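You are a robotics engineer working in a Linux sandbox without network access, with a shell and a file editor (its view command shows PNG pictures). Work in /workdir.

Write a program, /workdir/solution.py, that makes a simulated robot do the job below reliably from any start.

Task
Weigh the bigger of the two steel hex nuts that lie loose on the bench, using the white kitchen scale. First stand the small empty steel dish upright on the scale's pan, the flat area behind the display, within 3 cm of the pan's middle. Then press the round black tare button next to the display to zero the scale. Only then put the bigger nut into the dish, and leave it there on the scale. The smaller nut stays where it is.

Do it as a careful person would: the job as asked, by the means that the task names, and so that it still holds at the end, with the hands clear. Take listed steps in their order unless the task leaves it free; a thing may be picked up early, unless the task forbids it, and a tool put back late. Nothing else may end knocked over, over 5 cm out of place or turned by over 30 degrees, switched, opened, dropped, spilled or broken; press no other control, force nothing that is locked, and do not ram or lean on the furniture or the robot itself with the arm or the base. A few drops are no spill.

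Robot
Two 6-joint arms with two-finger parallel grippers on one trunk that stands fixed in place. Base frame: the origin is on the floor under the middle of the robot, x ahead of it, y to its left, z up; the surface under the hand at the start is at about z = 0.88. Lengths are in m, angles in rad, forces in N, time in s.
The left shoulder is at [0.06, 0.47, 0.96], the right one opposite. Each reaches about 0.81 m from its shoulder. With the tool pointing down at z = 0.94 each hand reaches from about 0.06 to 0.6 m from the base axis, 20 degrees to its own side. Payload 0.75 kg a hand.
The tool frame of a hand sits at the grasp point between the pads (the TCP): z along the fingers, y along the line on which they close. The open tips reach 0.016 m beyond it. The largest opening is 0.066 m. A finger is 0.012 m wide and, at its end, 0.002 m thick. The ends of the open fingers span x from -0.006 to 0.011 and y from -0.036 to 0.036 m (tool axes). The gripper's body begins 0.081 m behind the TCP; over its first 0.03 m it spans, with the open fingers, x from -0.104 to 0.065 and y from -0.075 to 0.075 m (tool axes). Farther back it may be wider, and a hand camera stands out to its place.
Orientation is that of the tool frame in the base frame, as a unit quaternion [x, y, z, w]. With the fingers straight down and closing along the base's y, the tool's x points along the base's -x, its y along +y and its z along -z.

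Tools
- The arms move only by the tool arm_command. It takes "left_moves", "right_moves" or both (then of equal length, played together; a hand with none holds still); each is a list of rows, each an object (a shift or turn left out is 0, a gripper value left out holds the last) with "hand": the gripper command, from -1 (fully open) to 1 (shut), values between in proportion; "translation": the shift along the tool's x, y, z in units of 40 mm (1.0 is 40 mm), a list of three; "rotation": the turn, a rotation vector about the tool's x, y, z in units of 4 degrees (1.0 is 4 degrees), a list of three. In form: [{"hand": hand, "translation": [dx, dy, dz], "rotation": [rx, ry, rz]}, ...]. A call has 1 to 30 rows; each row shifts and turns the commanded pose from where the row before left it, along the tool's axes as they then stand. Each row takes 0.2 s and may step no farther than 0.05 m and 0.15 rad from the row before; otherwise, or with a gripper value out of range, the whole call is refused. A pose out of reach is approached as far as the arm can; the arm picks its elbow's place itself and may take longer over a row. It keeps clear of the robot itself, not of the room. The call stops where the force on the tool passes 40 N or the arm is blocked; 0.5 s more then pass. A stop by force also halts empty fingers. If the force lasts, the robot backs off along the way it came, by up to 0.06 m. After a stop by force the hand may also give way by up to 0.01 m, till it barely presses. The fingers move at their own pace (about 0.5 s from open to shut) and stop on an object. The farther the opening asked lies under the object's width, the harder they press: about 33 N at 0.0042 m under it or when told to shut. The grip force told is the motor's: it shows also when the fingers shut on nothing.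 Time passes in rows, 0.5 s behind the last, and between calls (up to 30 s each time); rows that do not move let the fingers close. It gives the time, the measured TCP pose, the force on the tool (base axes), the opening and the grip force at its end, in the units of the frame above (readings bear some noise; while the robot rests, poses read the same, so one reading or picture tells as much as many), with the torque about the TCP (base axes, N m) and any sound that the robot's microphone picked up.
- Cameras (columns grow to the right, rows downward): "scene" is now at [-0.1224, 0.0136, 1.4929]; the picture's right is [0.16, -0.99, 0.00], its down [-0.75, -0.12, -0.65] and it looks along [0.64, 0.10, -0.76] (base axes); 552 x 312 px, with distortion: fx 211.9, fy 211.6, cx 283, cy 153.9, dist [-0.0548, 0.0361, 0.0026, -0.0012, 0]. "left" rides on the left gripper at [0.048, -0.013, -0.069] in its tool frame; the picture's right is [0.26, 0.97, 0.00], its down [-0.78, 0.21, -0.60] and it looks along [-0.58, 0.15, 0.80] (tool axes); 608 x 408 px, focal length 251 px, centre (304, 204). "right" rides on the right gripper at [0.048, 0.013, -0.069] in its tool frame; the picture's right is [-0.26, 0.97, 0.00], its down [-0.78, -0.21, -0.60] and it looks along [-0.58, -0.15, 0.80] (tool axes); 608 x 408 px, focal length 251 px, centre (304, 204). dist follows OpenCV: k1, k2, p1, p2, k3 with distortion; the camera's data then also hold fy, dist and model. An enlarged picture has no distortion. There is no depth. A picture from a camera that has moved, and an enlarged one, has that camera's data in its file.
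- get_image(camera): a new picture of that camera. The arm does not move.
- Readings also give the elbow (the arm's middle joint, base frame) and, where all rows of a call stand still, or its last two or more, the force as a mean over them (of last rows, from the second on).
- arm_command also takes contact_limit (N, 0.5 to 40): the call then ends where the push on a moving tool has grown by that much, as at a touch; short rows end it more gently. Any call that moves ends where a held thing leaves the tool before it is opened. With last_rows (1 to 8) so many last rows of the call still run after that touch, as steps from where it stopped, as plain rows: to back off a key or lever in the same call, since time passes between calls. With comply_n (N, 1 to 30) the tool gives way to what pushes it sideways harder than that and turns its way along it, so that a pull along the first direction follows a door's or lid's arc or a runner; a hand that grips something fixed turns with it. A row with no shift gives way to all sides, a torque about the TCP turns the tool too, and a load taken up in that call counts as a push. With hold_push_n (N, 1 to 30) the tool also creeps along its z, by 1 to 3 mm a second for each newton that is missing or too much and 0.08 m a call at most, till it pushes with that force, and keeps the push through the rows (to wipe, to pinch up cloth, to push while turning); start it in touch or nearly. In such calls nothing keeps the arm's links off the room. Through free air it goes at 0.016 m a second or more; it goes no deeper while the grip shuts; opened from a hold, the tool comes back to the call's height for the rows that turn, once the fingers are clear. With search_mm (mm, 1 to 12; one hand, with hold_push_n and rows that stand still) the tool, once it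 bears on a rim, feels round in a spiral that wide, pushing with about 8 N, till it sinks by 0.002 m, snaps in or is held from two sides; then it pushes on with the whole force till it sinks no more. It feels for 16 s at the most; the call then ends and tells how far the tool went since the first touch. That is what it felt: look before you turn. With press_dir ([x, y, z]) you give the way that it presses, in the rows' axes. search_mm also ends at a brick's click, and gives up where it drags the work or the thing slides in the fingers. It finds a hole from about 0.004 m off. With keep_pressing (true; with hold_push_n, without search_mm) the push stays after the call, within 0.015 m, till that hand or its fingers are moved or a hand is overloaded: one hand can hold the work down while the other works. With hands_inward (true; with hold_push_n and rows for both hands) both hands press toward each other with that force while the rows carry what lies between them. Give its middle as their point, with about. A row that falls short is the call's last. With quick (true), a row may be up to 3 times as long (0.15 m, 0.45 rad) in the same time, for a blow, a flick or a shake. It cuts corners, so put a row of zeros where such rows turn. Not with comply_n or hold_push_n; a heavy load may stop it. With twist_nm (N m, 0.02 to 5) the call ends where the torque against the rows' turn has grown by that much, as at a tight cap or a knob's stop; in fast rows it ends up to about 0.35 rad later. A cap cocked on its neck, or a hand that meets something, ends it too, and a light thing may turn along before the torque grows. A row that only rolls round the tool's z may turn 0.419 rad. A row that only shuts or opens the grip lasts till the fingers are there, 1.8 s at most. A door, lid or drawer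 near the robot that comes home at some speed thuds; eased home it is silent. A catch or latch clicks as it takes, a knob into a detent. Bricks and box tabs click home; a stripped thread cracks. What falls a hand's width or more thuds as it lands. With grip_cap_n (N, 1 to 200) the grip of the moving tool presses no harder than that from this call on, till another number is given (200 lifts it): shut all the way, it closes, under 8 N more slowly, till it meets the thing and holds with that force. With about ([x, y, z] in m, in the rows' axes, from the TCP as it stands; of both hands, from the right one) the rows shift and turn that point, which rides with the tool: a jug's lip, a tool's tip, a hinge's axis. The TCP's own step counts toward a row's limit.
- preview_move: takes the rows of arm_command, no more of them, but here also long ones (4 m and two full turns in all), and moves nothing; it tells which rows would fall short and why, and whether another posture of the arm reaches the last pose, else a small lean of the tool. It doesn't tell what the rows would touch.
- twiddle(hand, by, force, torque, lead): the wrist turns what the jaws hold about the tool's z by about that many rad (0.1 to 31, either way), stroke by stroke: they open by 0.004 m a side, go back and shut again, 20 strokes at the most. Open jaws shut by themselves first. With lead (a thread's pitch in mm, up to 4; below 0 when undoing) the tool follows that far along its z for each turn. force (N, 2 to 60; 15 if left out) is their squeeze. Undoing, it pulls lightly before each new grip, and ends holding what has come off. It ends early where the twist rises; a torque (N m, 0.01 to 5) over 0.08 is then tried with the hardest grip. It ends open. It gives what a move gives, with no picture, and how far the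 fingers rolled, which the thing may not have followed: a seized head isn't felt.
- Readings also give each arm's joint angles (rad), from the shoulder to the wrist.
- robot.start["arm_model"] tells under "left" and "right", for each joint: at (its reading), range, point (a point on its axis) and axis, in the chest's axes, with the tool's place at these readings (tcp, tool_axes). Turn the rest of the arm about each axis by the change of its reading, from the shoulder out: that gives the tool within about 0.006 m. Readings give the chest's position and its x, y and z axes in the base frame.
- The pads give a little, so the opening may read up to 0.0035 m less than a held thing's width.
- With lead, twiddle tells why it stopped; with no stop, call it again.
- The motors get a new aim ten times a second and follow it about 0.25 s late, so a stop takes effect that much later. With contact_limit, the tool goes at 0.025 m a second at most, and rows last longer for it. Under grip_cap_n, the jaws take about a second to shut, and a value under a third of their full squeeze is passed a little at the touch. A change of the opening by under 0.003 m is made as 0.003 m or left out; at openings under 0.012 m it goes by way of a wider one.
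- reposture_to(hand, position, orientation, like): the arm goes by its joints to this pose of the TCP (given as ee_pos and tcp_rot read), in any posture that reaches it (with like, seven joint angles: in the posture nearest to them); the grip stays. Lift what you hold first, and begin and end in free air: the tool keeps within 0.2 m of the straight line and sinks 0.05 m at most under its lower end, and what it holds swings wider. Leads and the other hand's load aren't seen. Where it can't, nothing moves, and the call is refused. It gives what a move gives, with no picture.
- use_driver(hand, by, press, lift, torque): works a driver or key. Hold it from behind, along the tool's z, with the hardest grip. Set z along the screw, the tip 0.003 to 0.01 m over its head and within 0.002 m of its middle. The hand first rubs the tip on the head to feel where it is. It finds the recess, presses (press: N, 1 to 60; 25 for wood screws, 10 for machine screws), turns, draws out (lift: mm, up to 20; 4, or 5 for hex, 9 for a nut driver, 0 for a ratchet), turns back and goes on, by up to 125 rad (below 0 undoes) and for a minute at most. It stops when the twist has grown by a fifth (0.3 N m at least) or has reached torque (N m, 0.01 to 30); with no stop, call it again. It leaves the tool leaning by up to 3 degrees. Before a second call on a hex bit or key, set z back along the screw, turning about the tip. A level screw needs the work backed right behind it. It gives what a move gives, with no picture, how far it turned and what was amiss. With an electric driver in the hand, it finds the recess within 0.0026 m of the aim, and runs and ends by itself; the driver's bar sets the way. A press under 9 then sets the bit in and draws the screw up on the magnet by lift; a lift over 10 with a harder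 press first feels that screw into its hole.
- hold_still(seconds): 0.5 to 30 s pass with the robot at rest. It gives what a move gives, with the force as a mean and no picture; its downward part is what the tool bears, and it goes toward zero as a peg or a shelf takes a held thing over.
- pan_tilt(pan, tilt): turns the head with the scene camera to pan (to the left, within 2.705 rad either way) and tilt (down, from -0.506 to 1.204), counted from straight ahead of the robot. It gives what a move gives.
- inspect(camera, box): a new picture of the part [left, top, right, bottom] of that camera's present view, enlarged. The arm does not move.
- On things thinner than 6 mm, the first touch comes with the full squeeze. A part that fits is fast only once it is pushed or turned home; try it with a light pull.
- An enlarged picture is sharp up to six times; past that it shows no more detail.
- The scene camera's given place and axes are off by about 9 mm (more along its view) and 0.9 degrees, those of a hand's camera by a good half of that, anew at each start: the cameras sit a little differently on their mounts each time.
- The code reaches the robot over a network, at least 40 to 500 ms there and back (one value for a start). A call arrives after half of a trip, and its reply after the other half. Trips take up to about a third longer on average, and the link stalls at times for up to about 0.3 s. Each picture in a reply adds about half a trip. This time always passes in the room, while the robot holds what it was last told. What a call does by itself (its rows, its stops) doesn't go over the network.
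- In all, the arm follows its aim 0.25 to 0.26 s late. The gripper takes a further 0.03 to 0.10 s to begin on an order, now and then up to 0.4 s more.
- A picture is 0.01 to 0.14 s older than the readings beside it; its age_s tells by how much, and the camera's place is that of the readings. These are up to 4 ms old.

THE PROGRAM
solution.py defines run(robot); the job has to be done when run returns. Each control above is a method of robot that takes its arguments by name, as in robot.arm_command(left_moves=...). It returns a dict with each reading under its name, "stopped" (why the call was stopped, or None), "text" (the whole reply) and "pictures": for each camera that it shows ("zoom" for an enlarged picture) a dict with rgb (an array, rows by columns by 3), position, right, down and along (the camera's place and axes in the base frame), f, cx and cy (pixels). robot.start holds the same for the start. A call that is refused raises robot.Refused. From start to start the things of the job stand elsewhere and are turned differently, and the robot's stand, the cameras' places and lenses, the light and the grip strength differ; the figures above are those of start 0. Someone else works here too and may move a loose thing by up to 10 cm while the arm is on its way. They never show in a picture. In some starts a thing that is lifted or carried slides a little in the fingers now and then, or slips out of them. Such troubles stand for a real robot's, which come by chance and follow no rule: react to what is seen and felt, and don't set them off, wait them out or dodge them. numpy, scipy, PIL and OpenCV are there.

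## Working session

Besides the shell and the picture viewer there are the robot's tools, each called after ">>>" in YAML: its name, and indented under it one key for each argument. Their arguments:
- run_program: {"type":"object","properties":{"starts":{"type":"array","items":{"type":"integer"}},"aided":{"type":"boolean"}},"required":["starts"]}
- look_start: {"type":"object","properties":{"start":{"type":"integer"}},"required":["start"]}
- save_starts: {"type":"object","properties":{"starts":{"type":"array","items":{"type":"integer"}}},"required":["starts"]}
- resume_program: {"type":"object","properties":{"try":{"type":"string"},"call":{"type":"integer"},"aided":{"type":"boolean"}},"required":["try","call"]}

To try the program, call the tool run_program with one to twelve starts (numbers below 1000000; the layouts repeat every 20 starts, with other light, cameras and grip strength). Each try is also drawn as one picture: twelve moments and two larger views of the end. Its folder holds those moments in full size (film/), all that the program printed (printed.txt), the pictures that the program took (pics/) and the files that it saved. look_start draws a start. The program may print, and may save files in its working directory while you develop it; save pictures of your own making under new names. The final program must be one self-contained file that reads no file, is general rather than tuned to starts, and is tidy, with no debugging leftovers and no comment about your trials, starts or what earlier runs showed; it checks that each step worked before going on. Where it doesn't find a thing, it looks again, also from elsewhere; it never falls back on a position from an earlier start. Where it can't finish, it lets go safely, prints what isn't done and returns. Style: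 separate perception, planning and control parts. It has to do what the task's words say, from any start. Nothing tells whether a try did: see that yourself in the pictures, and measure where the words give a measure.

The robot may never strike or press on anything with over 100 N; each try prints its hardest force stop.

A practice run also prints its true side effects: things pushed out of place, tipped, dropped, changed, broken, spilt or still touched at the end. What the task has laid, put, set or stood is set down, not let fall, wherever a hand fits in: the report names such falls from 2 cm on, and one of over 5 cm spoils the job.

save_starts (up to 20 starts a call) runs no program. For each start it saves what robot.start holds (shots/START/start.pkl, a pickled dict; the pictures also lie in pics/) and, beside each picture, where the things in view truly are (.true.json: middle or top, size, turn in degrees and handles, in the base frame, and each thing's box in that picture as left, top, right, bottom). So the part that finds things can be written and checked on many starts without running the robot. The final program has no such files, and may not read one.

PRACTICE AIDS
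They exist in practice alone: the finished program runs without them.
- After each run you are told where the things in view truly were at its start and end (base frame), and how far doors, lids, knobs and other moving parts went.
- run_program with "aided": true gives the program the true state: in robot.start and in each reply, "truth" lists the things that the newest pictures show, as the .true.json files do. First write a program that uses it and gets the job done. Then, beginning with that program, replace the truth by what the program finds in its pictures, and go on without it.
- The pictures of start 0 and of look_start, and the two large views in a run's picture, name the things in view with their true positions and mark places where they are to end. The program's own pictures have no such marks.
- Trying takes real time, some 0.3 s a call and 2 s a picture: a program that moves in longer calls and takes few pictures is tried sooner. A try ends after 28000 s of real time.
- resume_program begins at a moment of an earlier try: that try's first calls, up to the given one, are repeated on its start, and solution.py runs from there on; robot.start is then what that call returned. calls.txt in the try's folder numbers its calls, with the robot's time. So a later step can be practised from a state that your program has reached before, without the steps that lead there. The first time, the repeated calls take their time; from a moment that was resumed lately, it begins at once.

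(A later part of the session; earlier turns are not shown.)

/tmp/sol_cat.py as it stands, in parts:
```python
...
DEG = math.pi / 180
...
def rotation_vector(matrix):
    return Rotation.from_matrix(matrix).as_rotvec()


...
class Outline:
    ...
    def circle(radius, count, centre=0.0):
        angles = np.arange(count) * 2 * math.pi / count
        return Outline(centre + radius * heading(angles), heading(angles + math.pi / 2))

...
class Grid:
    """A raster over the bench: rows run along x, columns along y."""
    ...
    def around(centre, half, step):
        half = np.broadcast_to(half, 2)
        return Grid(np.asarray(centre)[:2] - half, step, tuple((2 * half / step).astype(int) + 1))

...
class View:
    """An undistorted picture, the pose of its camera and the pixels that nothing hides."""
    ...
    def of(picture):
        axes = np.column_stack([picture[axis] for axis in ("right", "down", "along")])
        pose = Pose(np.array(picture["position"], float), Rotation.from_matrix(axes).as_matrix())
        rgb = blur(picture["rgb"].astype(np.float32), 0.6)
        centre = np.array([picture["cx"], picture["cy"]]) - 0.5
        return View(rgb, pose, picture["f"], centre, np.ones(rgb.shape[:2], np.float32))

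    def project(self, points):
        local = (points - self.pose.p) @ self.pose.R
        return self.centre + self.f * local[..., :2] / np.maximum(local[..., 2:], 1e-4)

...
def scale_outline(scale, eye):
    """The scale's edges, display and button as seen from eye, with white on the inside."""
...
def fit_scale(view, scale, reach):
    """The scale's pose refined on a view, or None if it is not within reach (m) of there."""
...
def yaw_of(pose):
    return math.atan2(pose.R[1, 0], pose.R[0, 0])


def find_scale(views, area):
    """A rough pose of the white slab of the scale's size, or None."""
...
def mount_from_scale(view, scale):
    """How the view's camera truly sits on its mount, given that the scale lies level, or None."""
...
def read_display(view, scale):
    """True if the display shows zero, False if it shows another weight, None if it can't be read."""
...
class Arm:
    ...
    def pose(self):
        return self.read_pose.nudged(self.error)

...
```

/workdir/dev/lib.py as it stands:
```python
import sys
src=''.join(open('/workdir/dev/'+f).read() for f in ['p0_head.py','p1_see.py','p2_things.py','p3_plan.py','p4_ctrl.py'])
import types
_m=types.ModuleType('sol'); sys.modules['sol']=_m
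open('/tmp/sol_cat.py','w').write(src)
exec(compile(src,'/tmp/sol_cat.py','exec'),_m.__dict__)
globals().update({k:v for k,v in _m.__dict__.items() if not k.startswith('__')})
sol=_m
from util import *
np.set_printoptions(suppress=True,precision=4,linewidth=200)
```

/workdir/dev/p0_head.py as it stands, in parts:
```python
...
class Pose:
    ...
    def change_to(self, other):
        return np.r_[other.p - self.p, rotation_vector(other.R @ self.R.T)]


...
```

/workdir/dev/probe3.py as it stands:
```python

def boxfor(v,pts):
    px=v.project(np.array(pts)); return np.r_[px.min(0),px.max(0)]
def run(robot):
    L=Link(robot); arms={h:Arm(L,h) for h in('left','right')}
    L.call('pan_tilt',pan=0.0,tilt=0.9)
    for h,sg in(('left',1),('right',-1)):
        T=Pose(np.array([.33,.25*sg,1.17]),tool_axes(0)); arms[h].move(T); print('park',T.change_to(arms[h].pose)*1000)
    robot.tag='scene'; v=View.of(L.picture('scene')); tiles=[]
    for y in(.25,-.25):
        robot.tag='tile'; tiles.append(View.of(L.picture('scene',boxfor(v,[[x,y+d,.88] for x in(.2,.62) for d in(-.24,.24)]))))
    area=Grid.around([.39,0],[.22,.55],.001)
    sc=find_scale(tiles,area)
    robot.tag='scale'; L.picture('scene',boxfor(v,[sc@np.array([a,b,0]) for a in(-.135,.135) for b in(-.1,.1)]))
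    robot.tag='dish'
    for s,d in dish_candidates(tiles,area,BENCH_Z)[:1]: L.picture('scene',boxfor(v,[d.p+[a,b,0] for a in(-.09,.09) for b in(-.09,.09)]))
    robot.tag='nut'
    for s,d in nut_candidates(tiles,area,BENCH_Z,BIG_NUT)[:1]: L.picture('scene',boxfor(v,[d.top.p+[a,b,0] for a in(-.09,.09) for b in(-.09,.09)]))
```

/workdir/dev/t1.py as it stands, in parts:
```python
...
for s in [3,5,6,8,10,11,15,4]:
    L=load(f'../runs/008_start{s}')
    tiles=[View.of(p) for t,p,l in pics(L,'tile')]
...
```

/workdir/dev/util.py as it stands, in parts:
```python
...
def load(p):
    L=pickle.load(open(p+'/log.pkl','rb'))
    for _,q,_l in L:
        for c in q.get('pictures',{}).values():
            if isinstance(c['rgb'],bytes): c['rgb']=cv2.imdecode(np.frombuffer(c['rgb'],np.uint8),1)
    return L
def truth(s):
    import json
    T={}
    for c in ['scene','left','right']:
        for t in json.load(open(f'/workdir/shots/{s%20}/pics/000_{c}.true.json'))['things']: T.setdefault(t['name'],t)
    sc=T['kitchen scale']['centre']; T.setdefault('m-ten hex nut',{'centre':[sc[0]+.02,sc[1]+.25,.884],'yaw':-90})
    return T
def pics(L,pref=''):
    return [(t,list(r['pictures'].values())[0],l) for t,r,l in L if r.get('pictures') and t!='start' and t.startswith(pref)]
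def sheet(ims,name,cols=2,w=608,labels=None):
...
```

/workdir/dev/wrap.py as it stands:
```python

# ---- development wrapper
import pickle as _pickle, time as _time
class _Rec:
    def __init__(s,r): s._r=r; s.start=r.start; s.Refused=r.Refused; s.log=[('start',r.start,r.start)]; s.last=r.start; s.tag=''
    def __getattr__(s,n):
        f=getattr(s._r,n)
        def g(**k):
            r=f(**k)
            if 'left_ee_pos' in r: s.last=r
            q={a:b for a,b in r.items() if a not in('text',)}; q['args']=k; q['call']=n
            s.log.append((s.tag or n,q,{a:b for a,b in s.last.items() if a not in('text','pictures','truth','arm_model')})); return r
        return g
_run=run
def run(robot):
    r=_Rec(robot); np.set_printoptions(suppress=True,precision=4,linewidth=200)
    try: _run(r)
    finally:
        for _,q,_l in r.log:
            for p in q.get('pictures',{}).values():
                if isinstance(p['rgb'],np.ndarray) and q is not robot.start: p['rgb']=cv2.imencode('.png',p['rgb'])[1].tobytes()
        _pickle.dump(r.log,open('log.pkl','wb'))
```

View /workdir/dev/a.png

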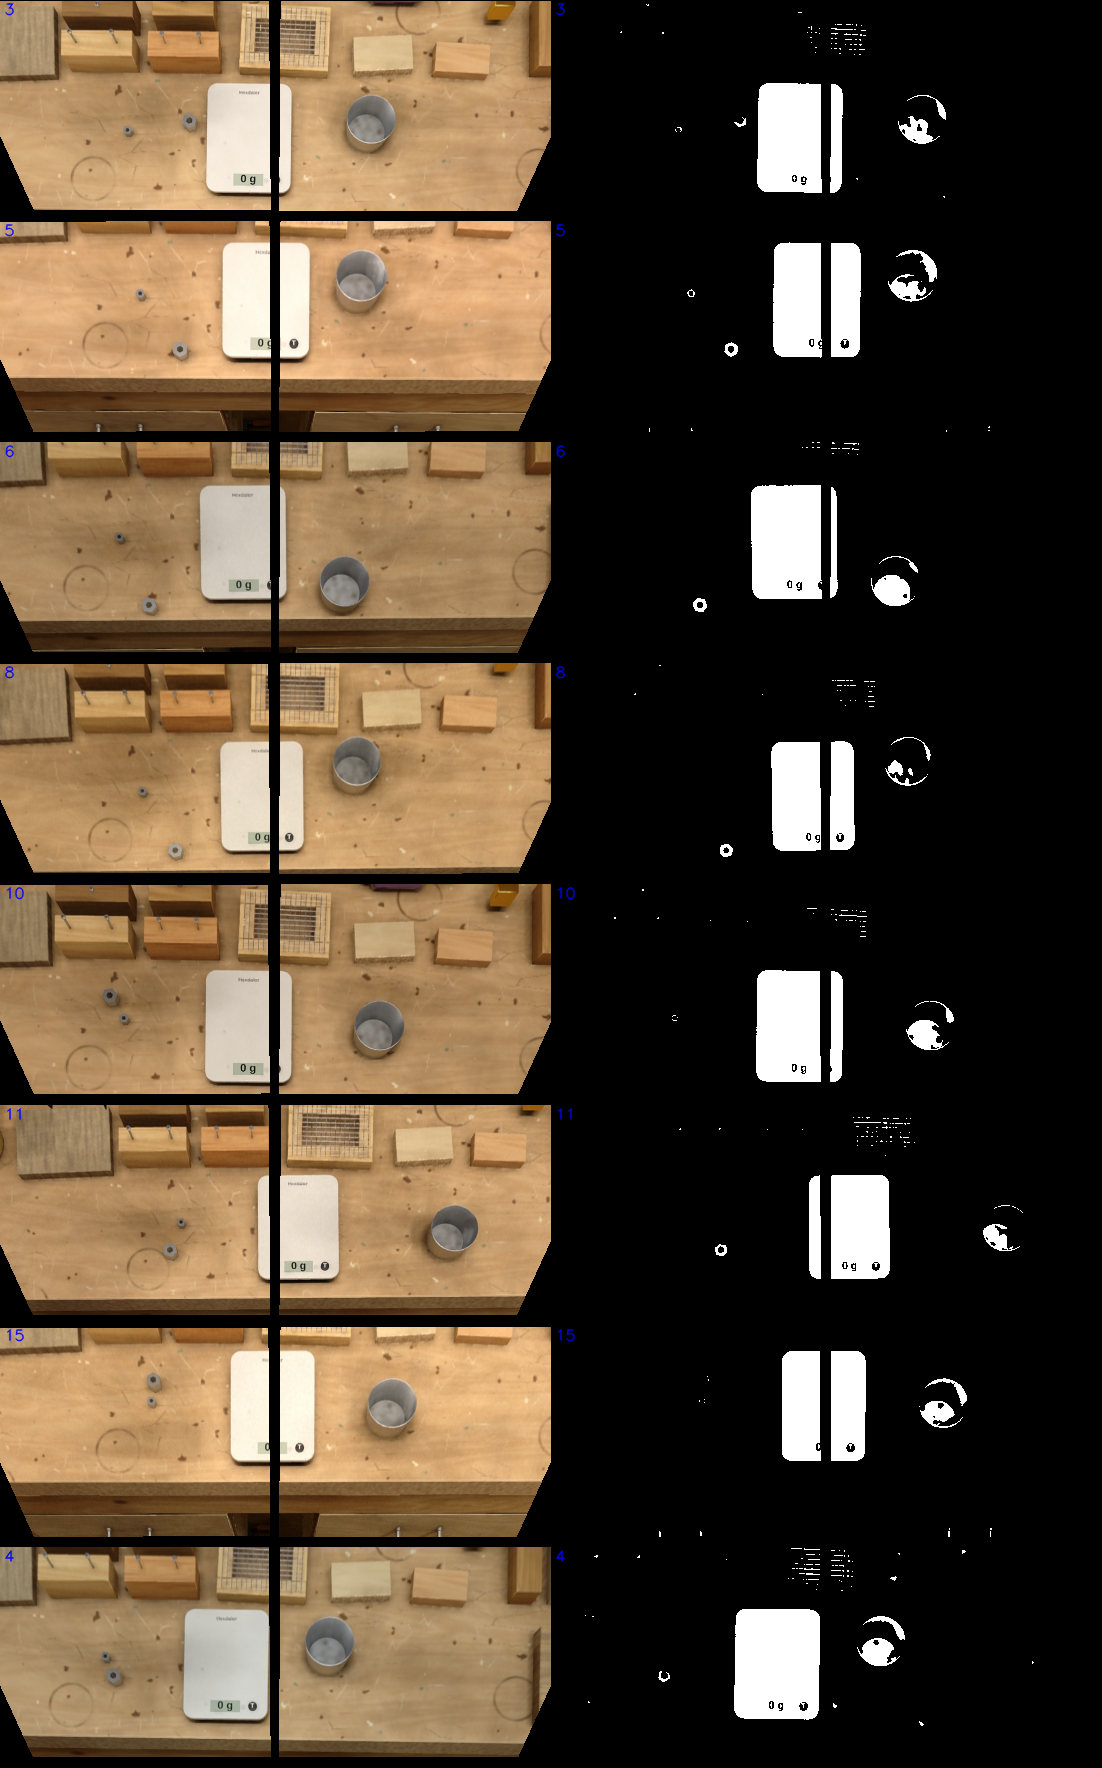

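```bash
cd /workdir/dev; cat > t2.py <<'E'
from lib import *
def draw(v,outl,col=(255,0,0),im=None,k=2):
    if im is None: im=cv2.resize(v.rgb,None,fx=k,fy=k,interpolation=cv2.INTER_CUBIC).clip(0,255).astype(np.uint8).copy()
    for p in v.project(outl.points): cv2.circle(im,tuple(np.rint(((p+.5)*k-.5)*16).astype(int)),16,col,-1,cv2.LINE_AA,4)
    return im
if __name__=='__main__':
  ims=[]
  for s in [4,9,12,17,19]:
    L=load(f'../runs/008_start{s}'); T=truth(s)
    tiles=[View.of(p) for t,p,l in pics(L,'tile')]
    area=Grid.around([.39,0],[.22,.55],.001)
    sc=find_scale(tiles,area)
    v=View.of(pics(L,'scale')[0][1])
    s2=fit_scale(v,sc,.008)
    print(s,'rough',(sc.p-T['kitchen scale']['centre'])*1000,'fit',s2 and (s2.p-T['kitchen scale']['centre'])*1000, s2 and yaw_of(s2)/DEG)
    m=mount_from_scale(v,s2 or sc); print('  mount',m and (m.p*1000,rotation_vector(m.R)/DEG))
    v2=replace(v,pose=v.pose@m); s3=fit_scale(v2,s2,.03); s3=fit_scale(v2,s3,.003); print('  after',(s3.p-T['kitchen scale']['centre'])*1000,yaw_of(s3)/DEG, read_display(v2,s3))
    ims.append(draw(v2,scale_outline(s3,v2.pose.p)))
  sheet(ims[:4],'a',2,0)
E
python t2.py
```

```text
4 rough [-13.0054 -11.3436   9.    ] fit [-12.5387 -10.7119   9.    ] -0.8960922667708684
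  mount (array([ 0.0423, -1.4101, -5.7391]), array([-0.154 , -0.3042,  0.2455]))
  after [-13.183   -6.4768   9.    ] -1.120765874641736 True
9 rough [-8. 25.  9.] fit None None
  mount NoneTraceback (most recent call last):
  File "/workdir/dev/t2.py", line 17, in <module>
    v2=replace(v,pose=v.pose@m); s3=fit_scale(v2,s2,.03); s3=fit_scale(v2,s3,.003); print('  after',(s3.p-T['kitchen scale']['centre'])*1000,yaw_of(s3)/DEG, read_display(v2,s3))
                      ~~~~~~^~
  File "/tmp/sol_cat.py", line 79, in __matmul__
    return np.asarray(other) @ self.R.T + self.p
           ~~~~~~~~~~~~~~~~~~^~~~~~~~~~
ValueError: matmul: Input operand 0 does not have enough dimensions (has 0, gufunc core with signature (n?,k),(k,m?)->(n?,m?) requires 1)
```

View /workdir/dev/a.png

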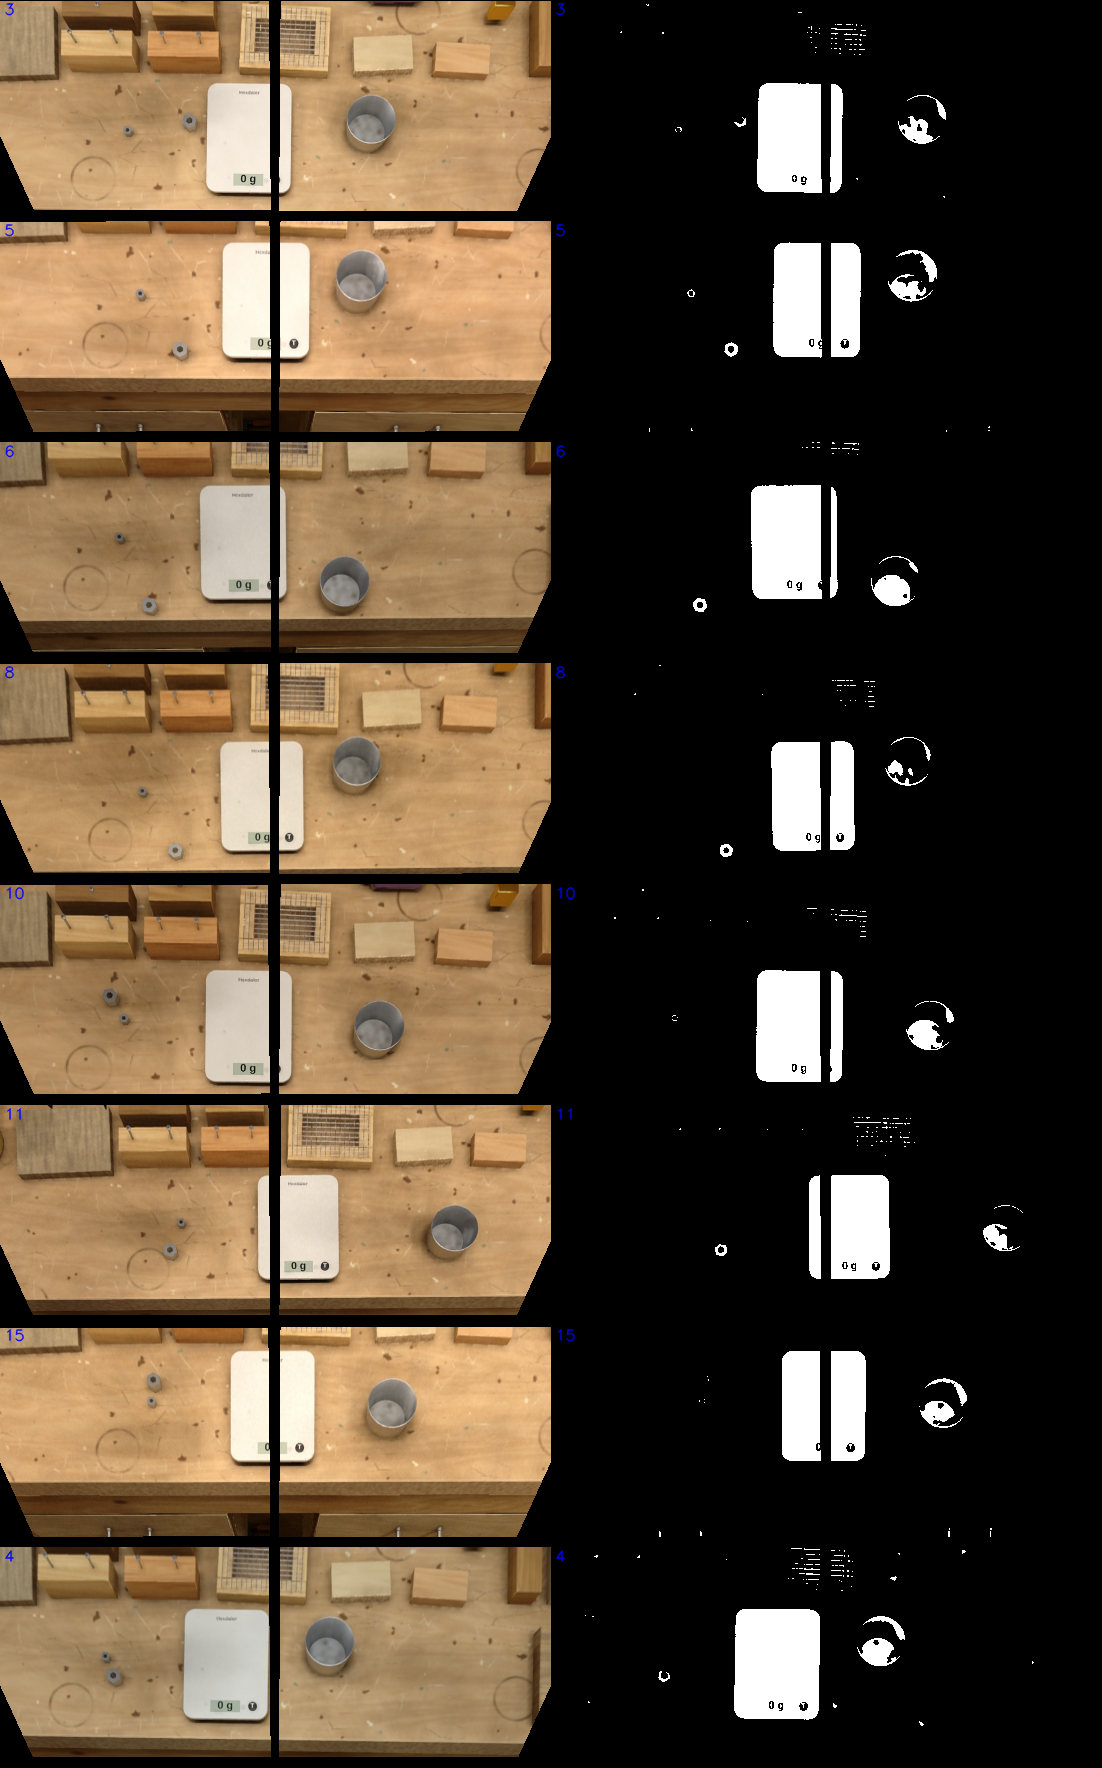

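```bash
cd /workdir/dev; python - <<'E'
s=open('probe3.py').read()
s=s.replace("for y in(.25,-.25):","for y in(0.03,.33,-.3):").replace("for d in(-.24,.24)","for d in(-.21,.21)").replace("; print('park',T.change_to(arms[h].pose)*1000)","")
open('probe3.py','w').write(s)
E
cat p0_head.py p1_see.py p2_things.py p3_plan.py p4_ctrl.py probe3.py wrap.py > ../solution.py
```

```text
(no output)
```

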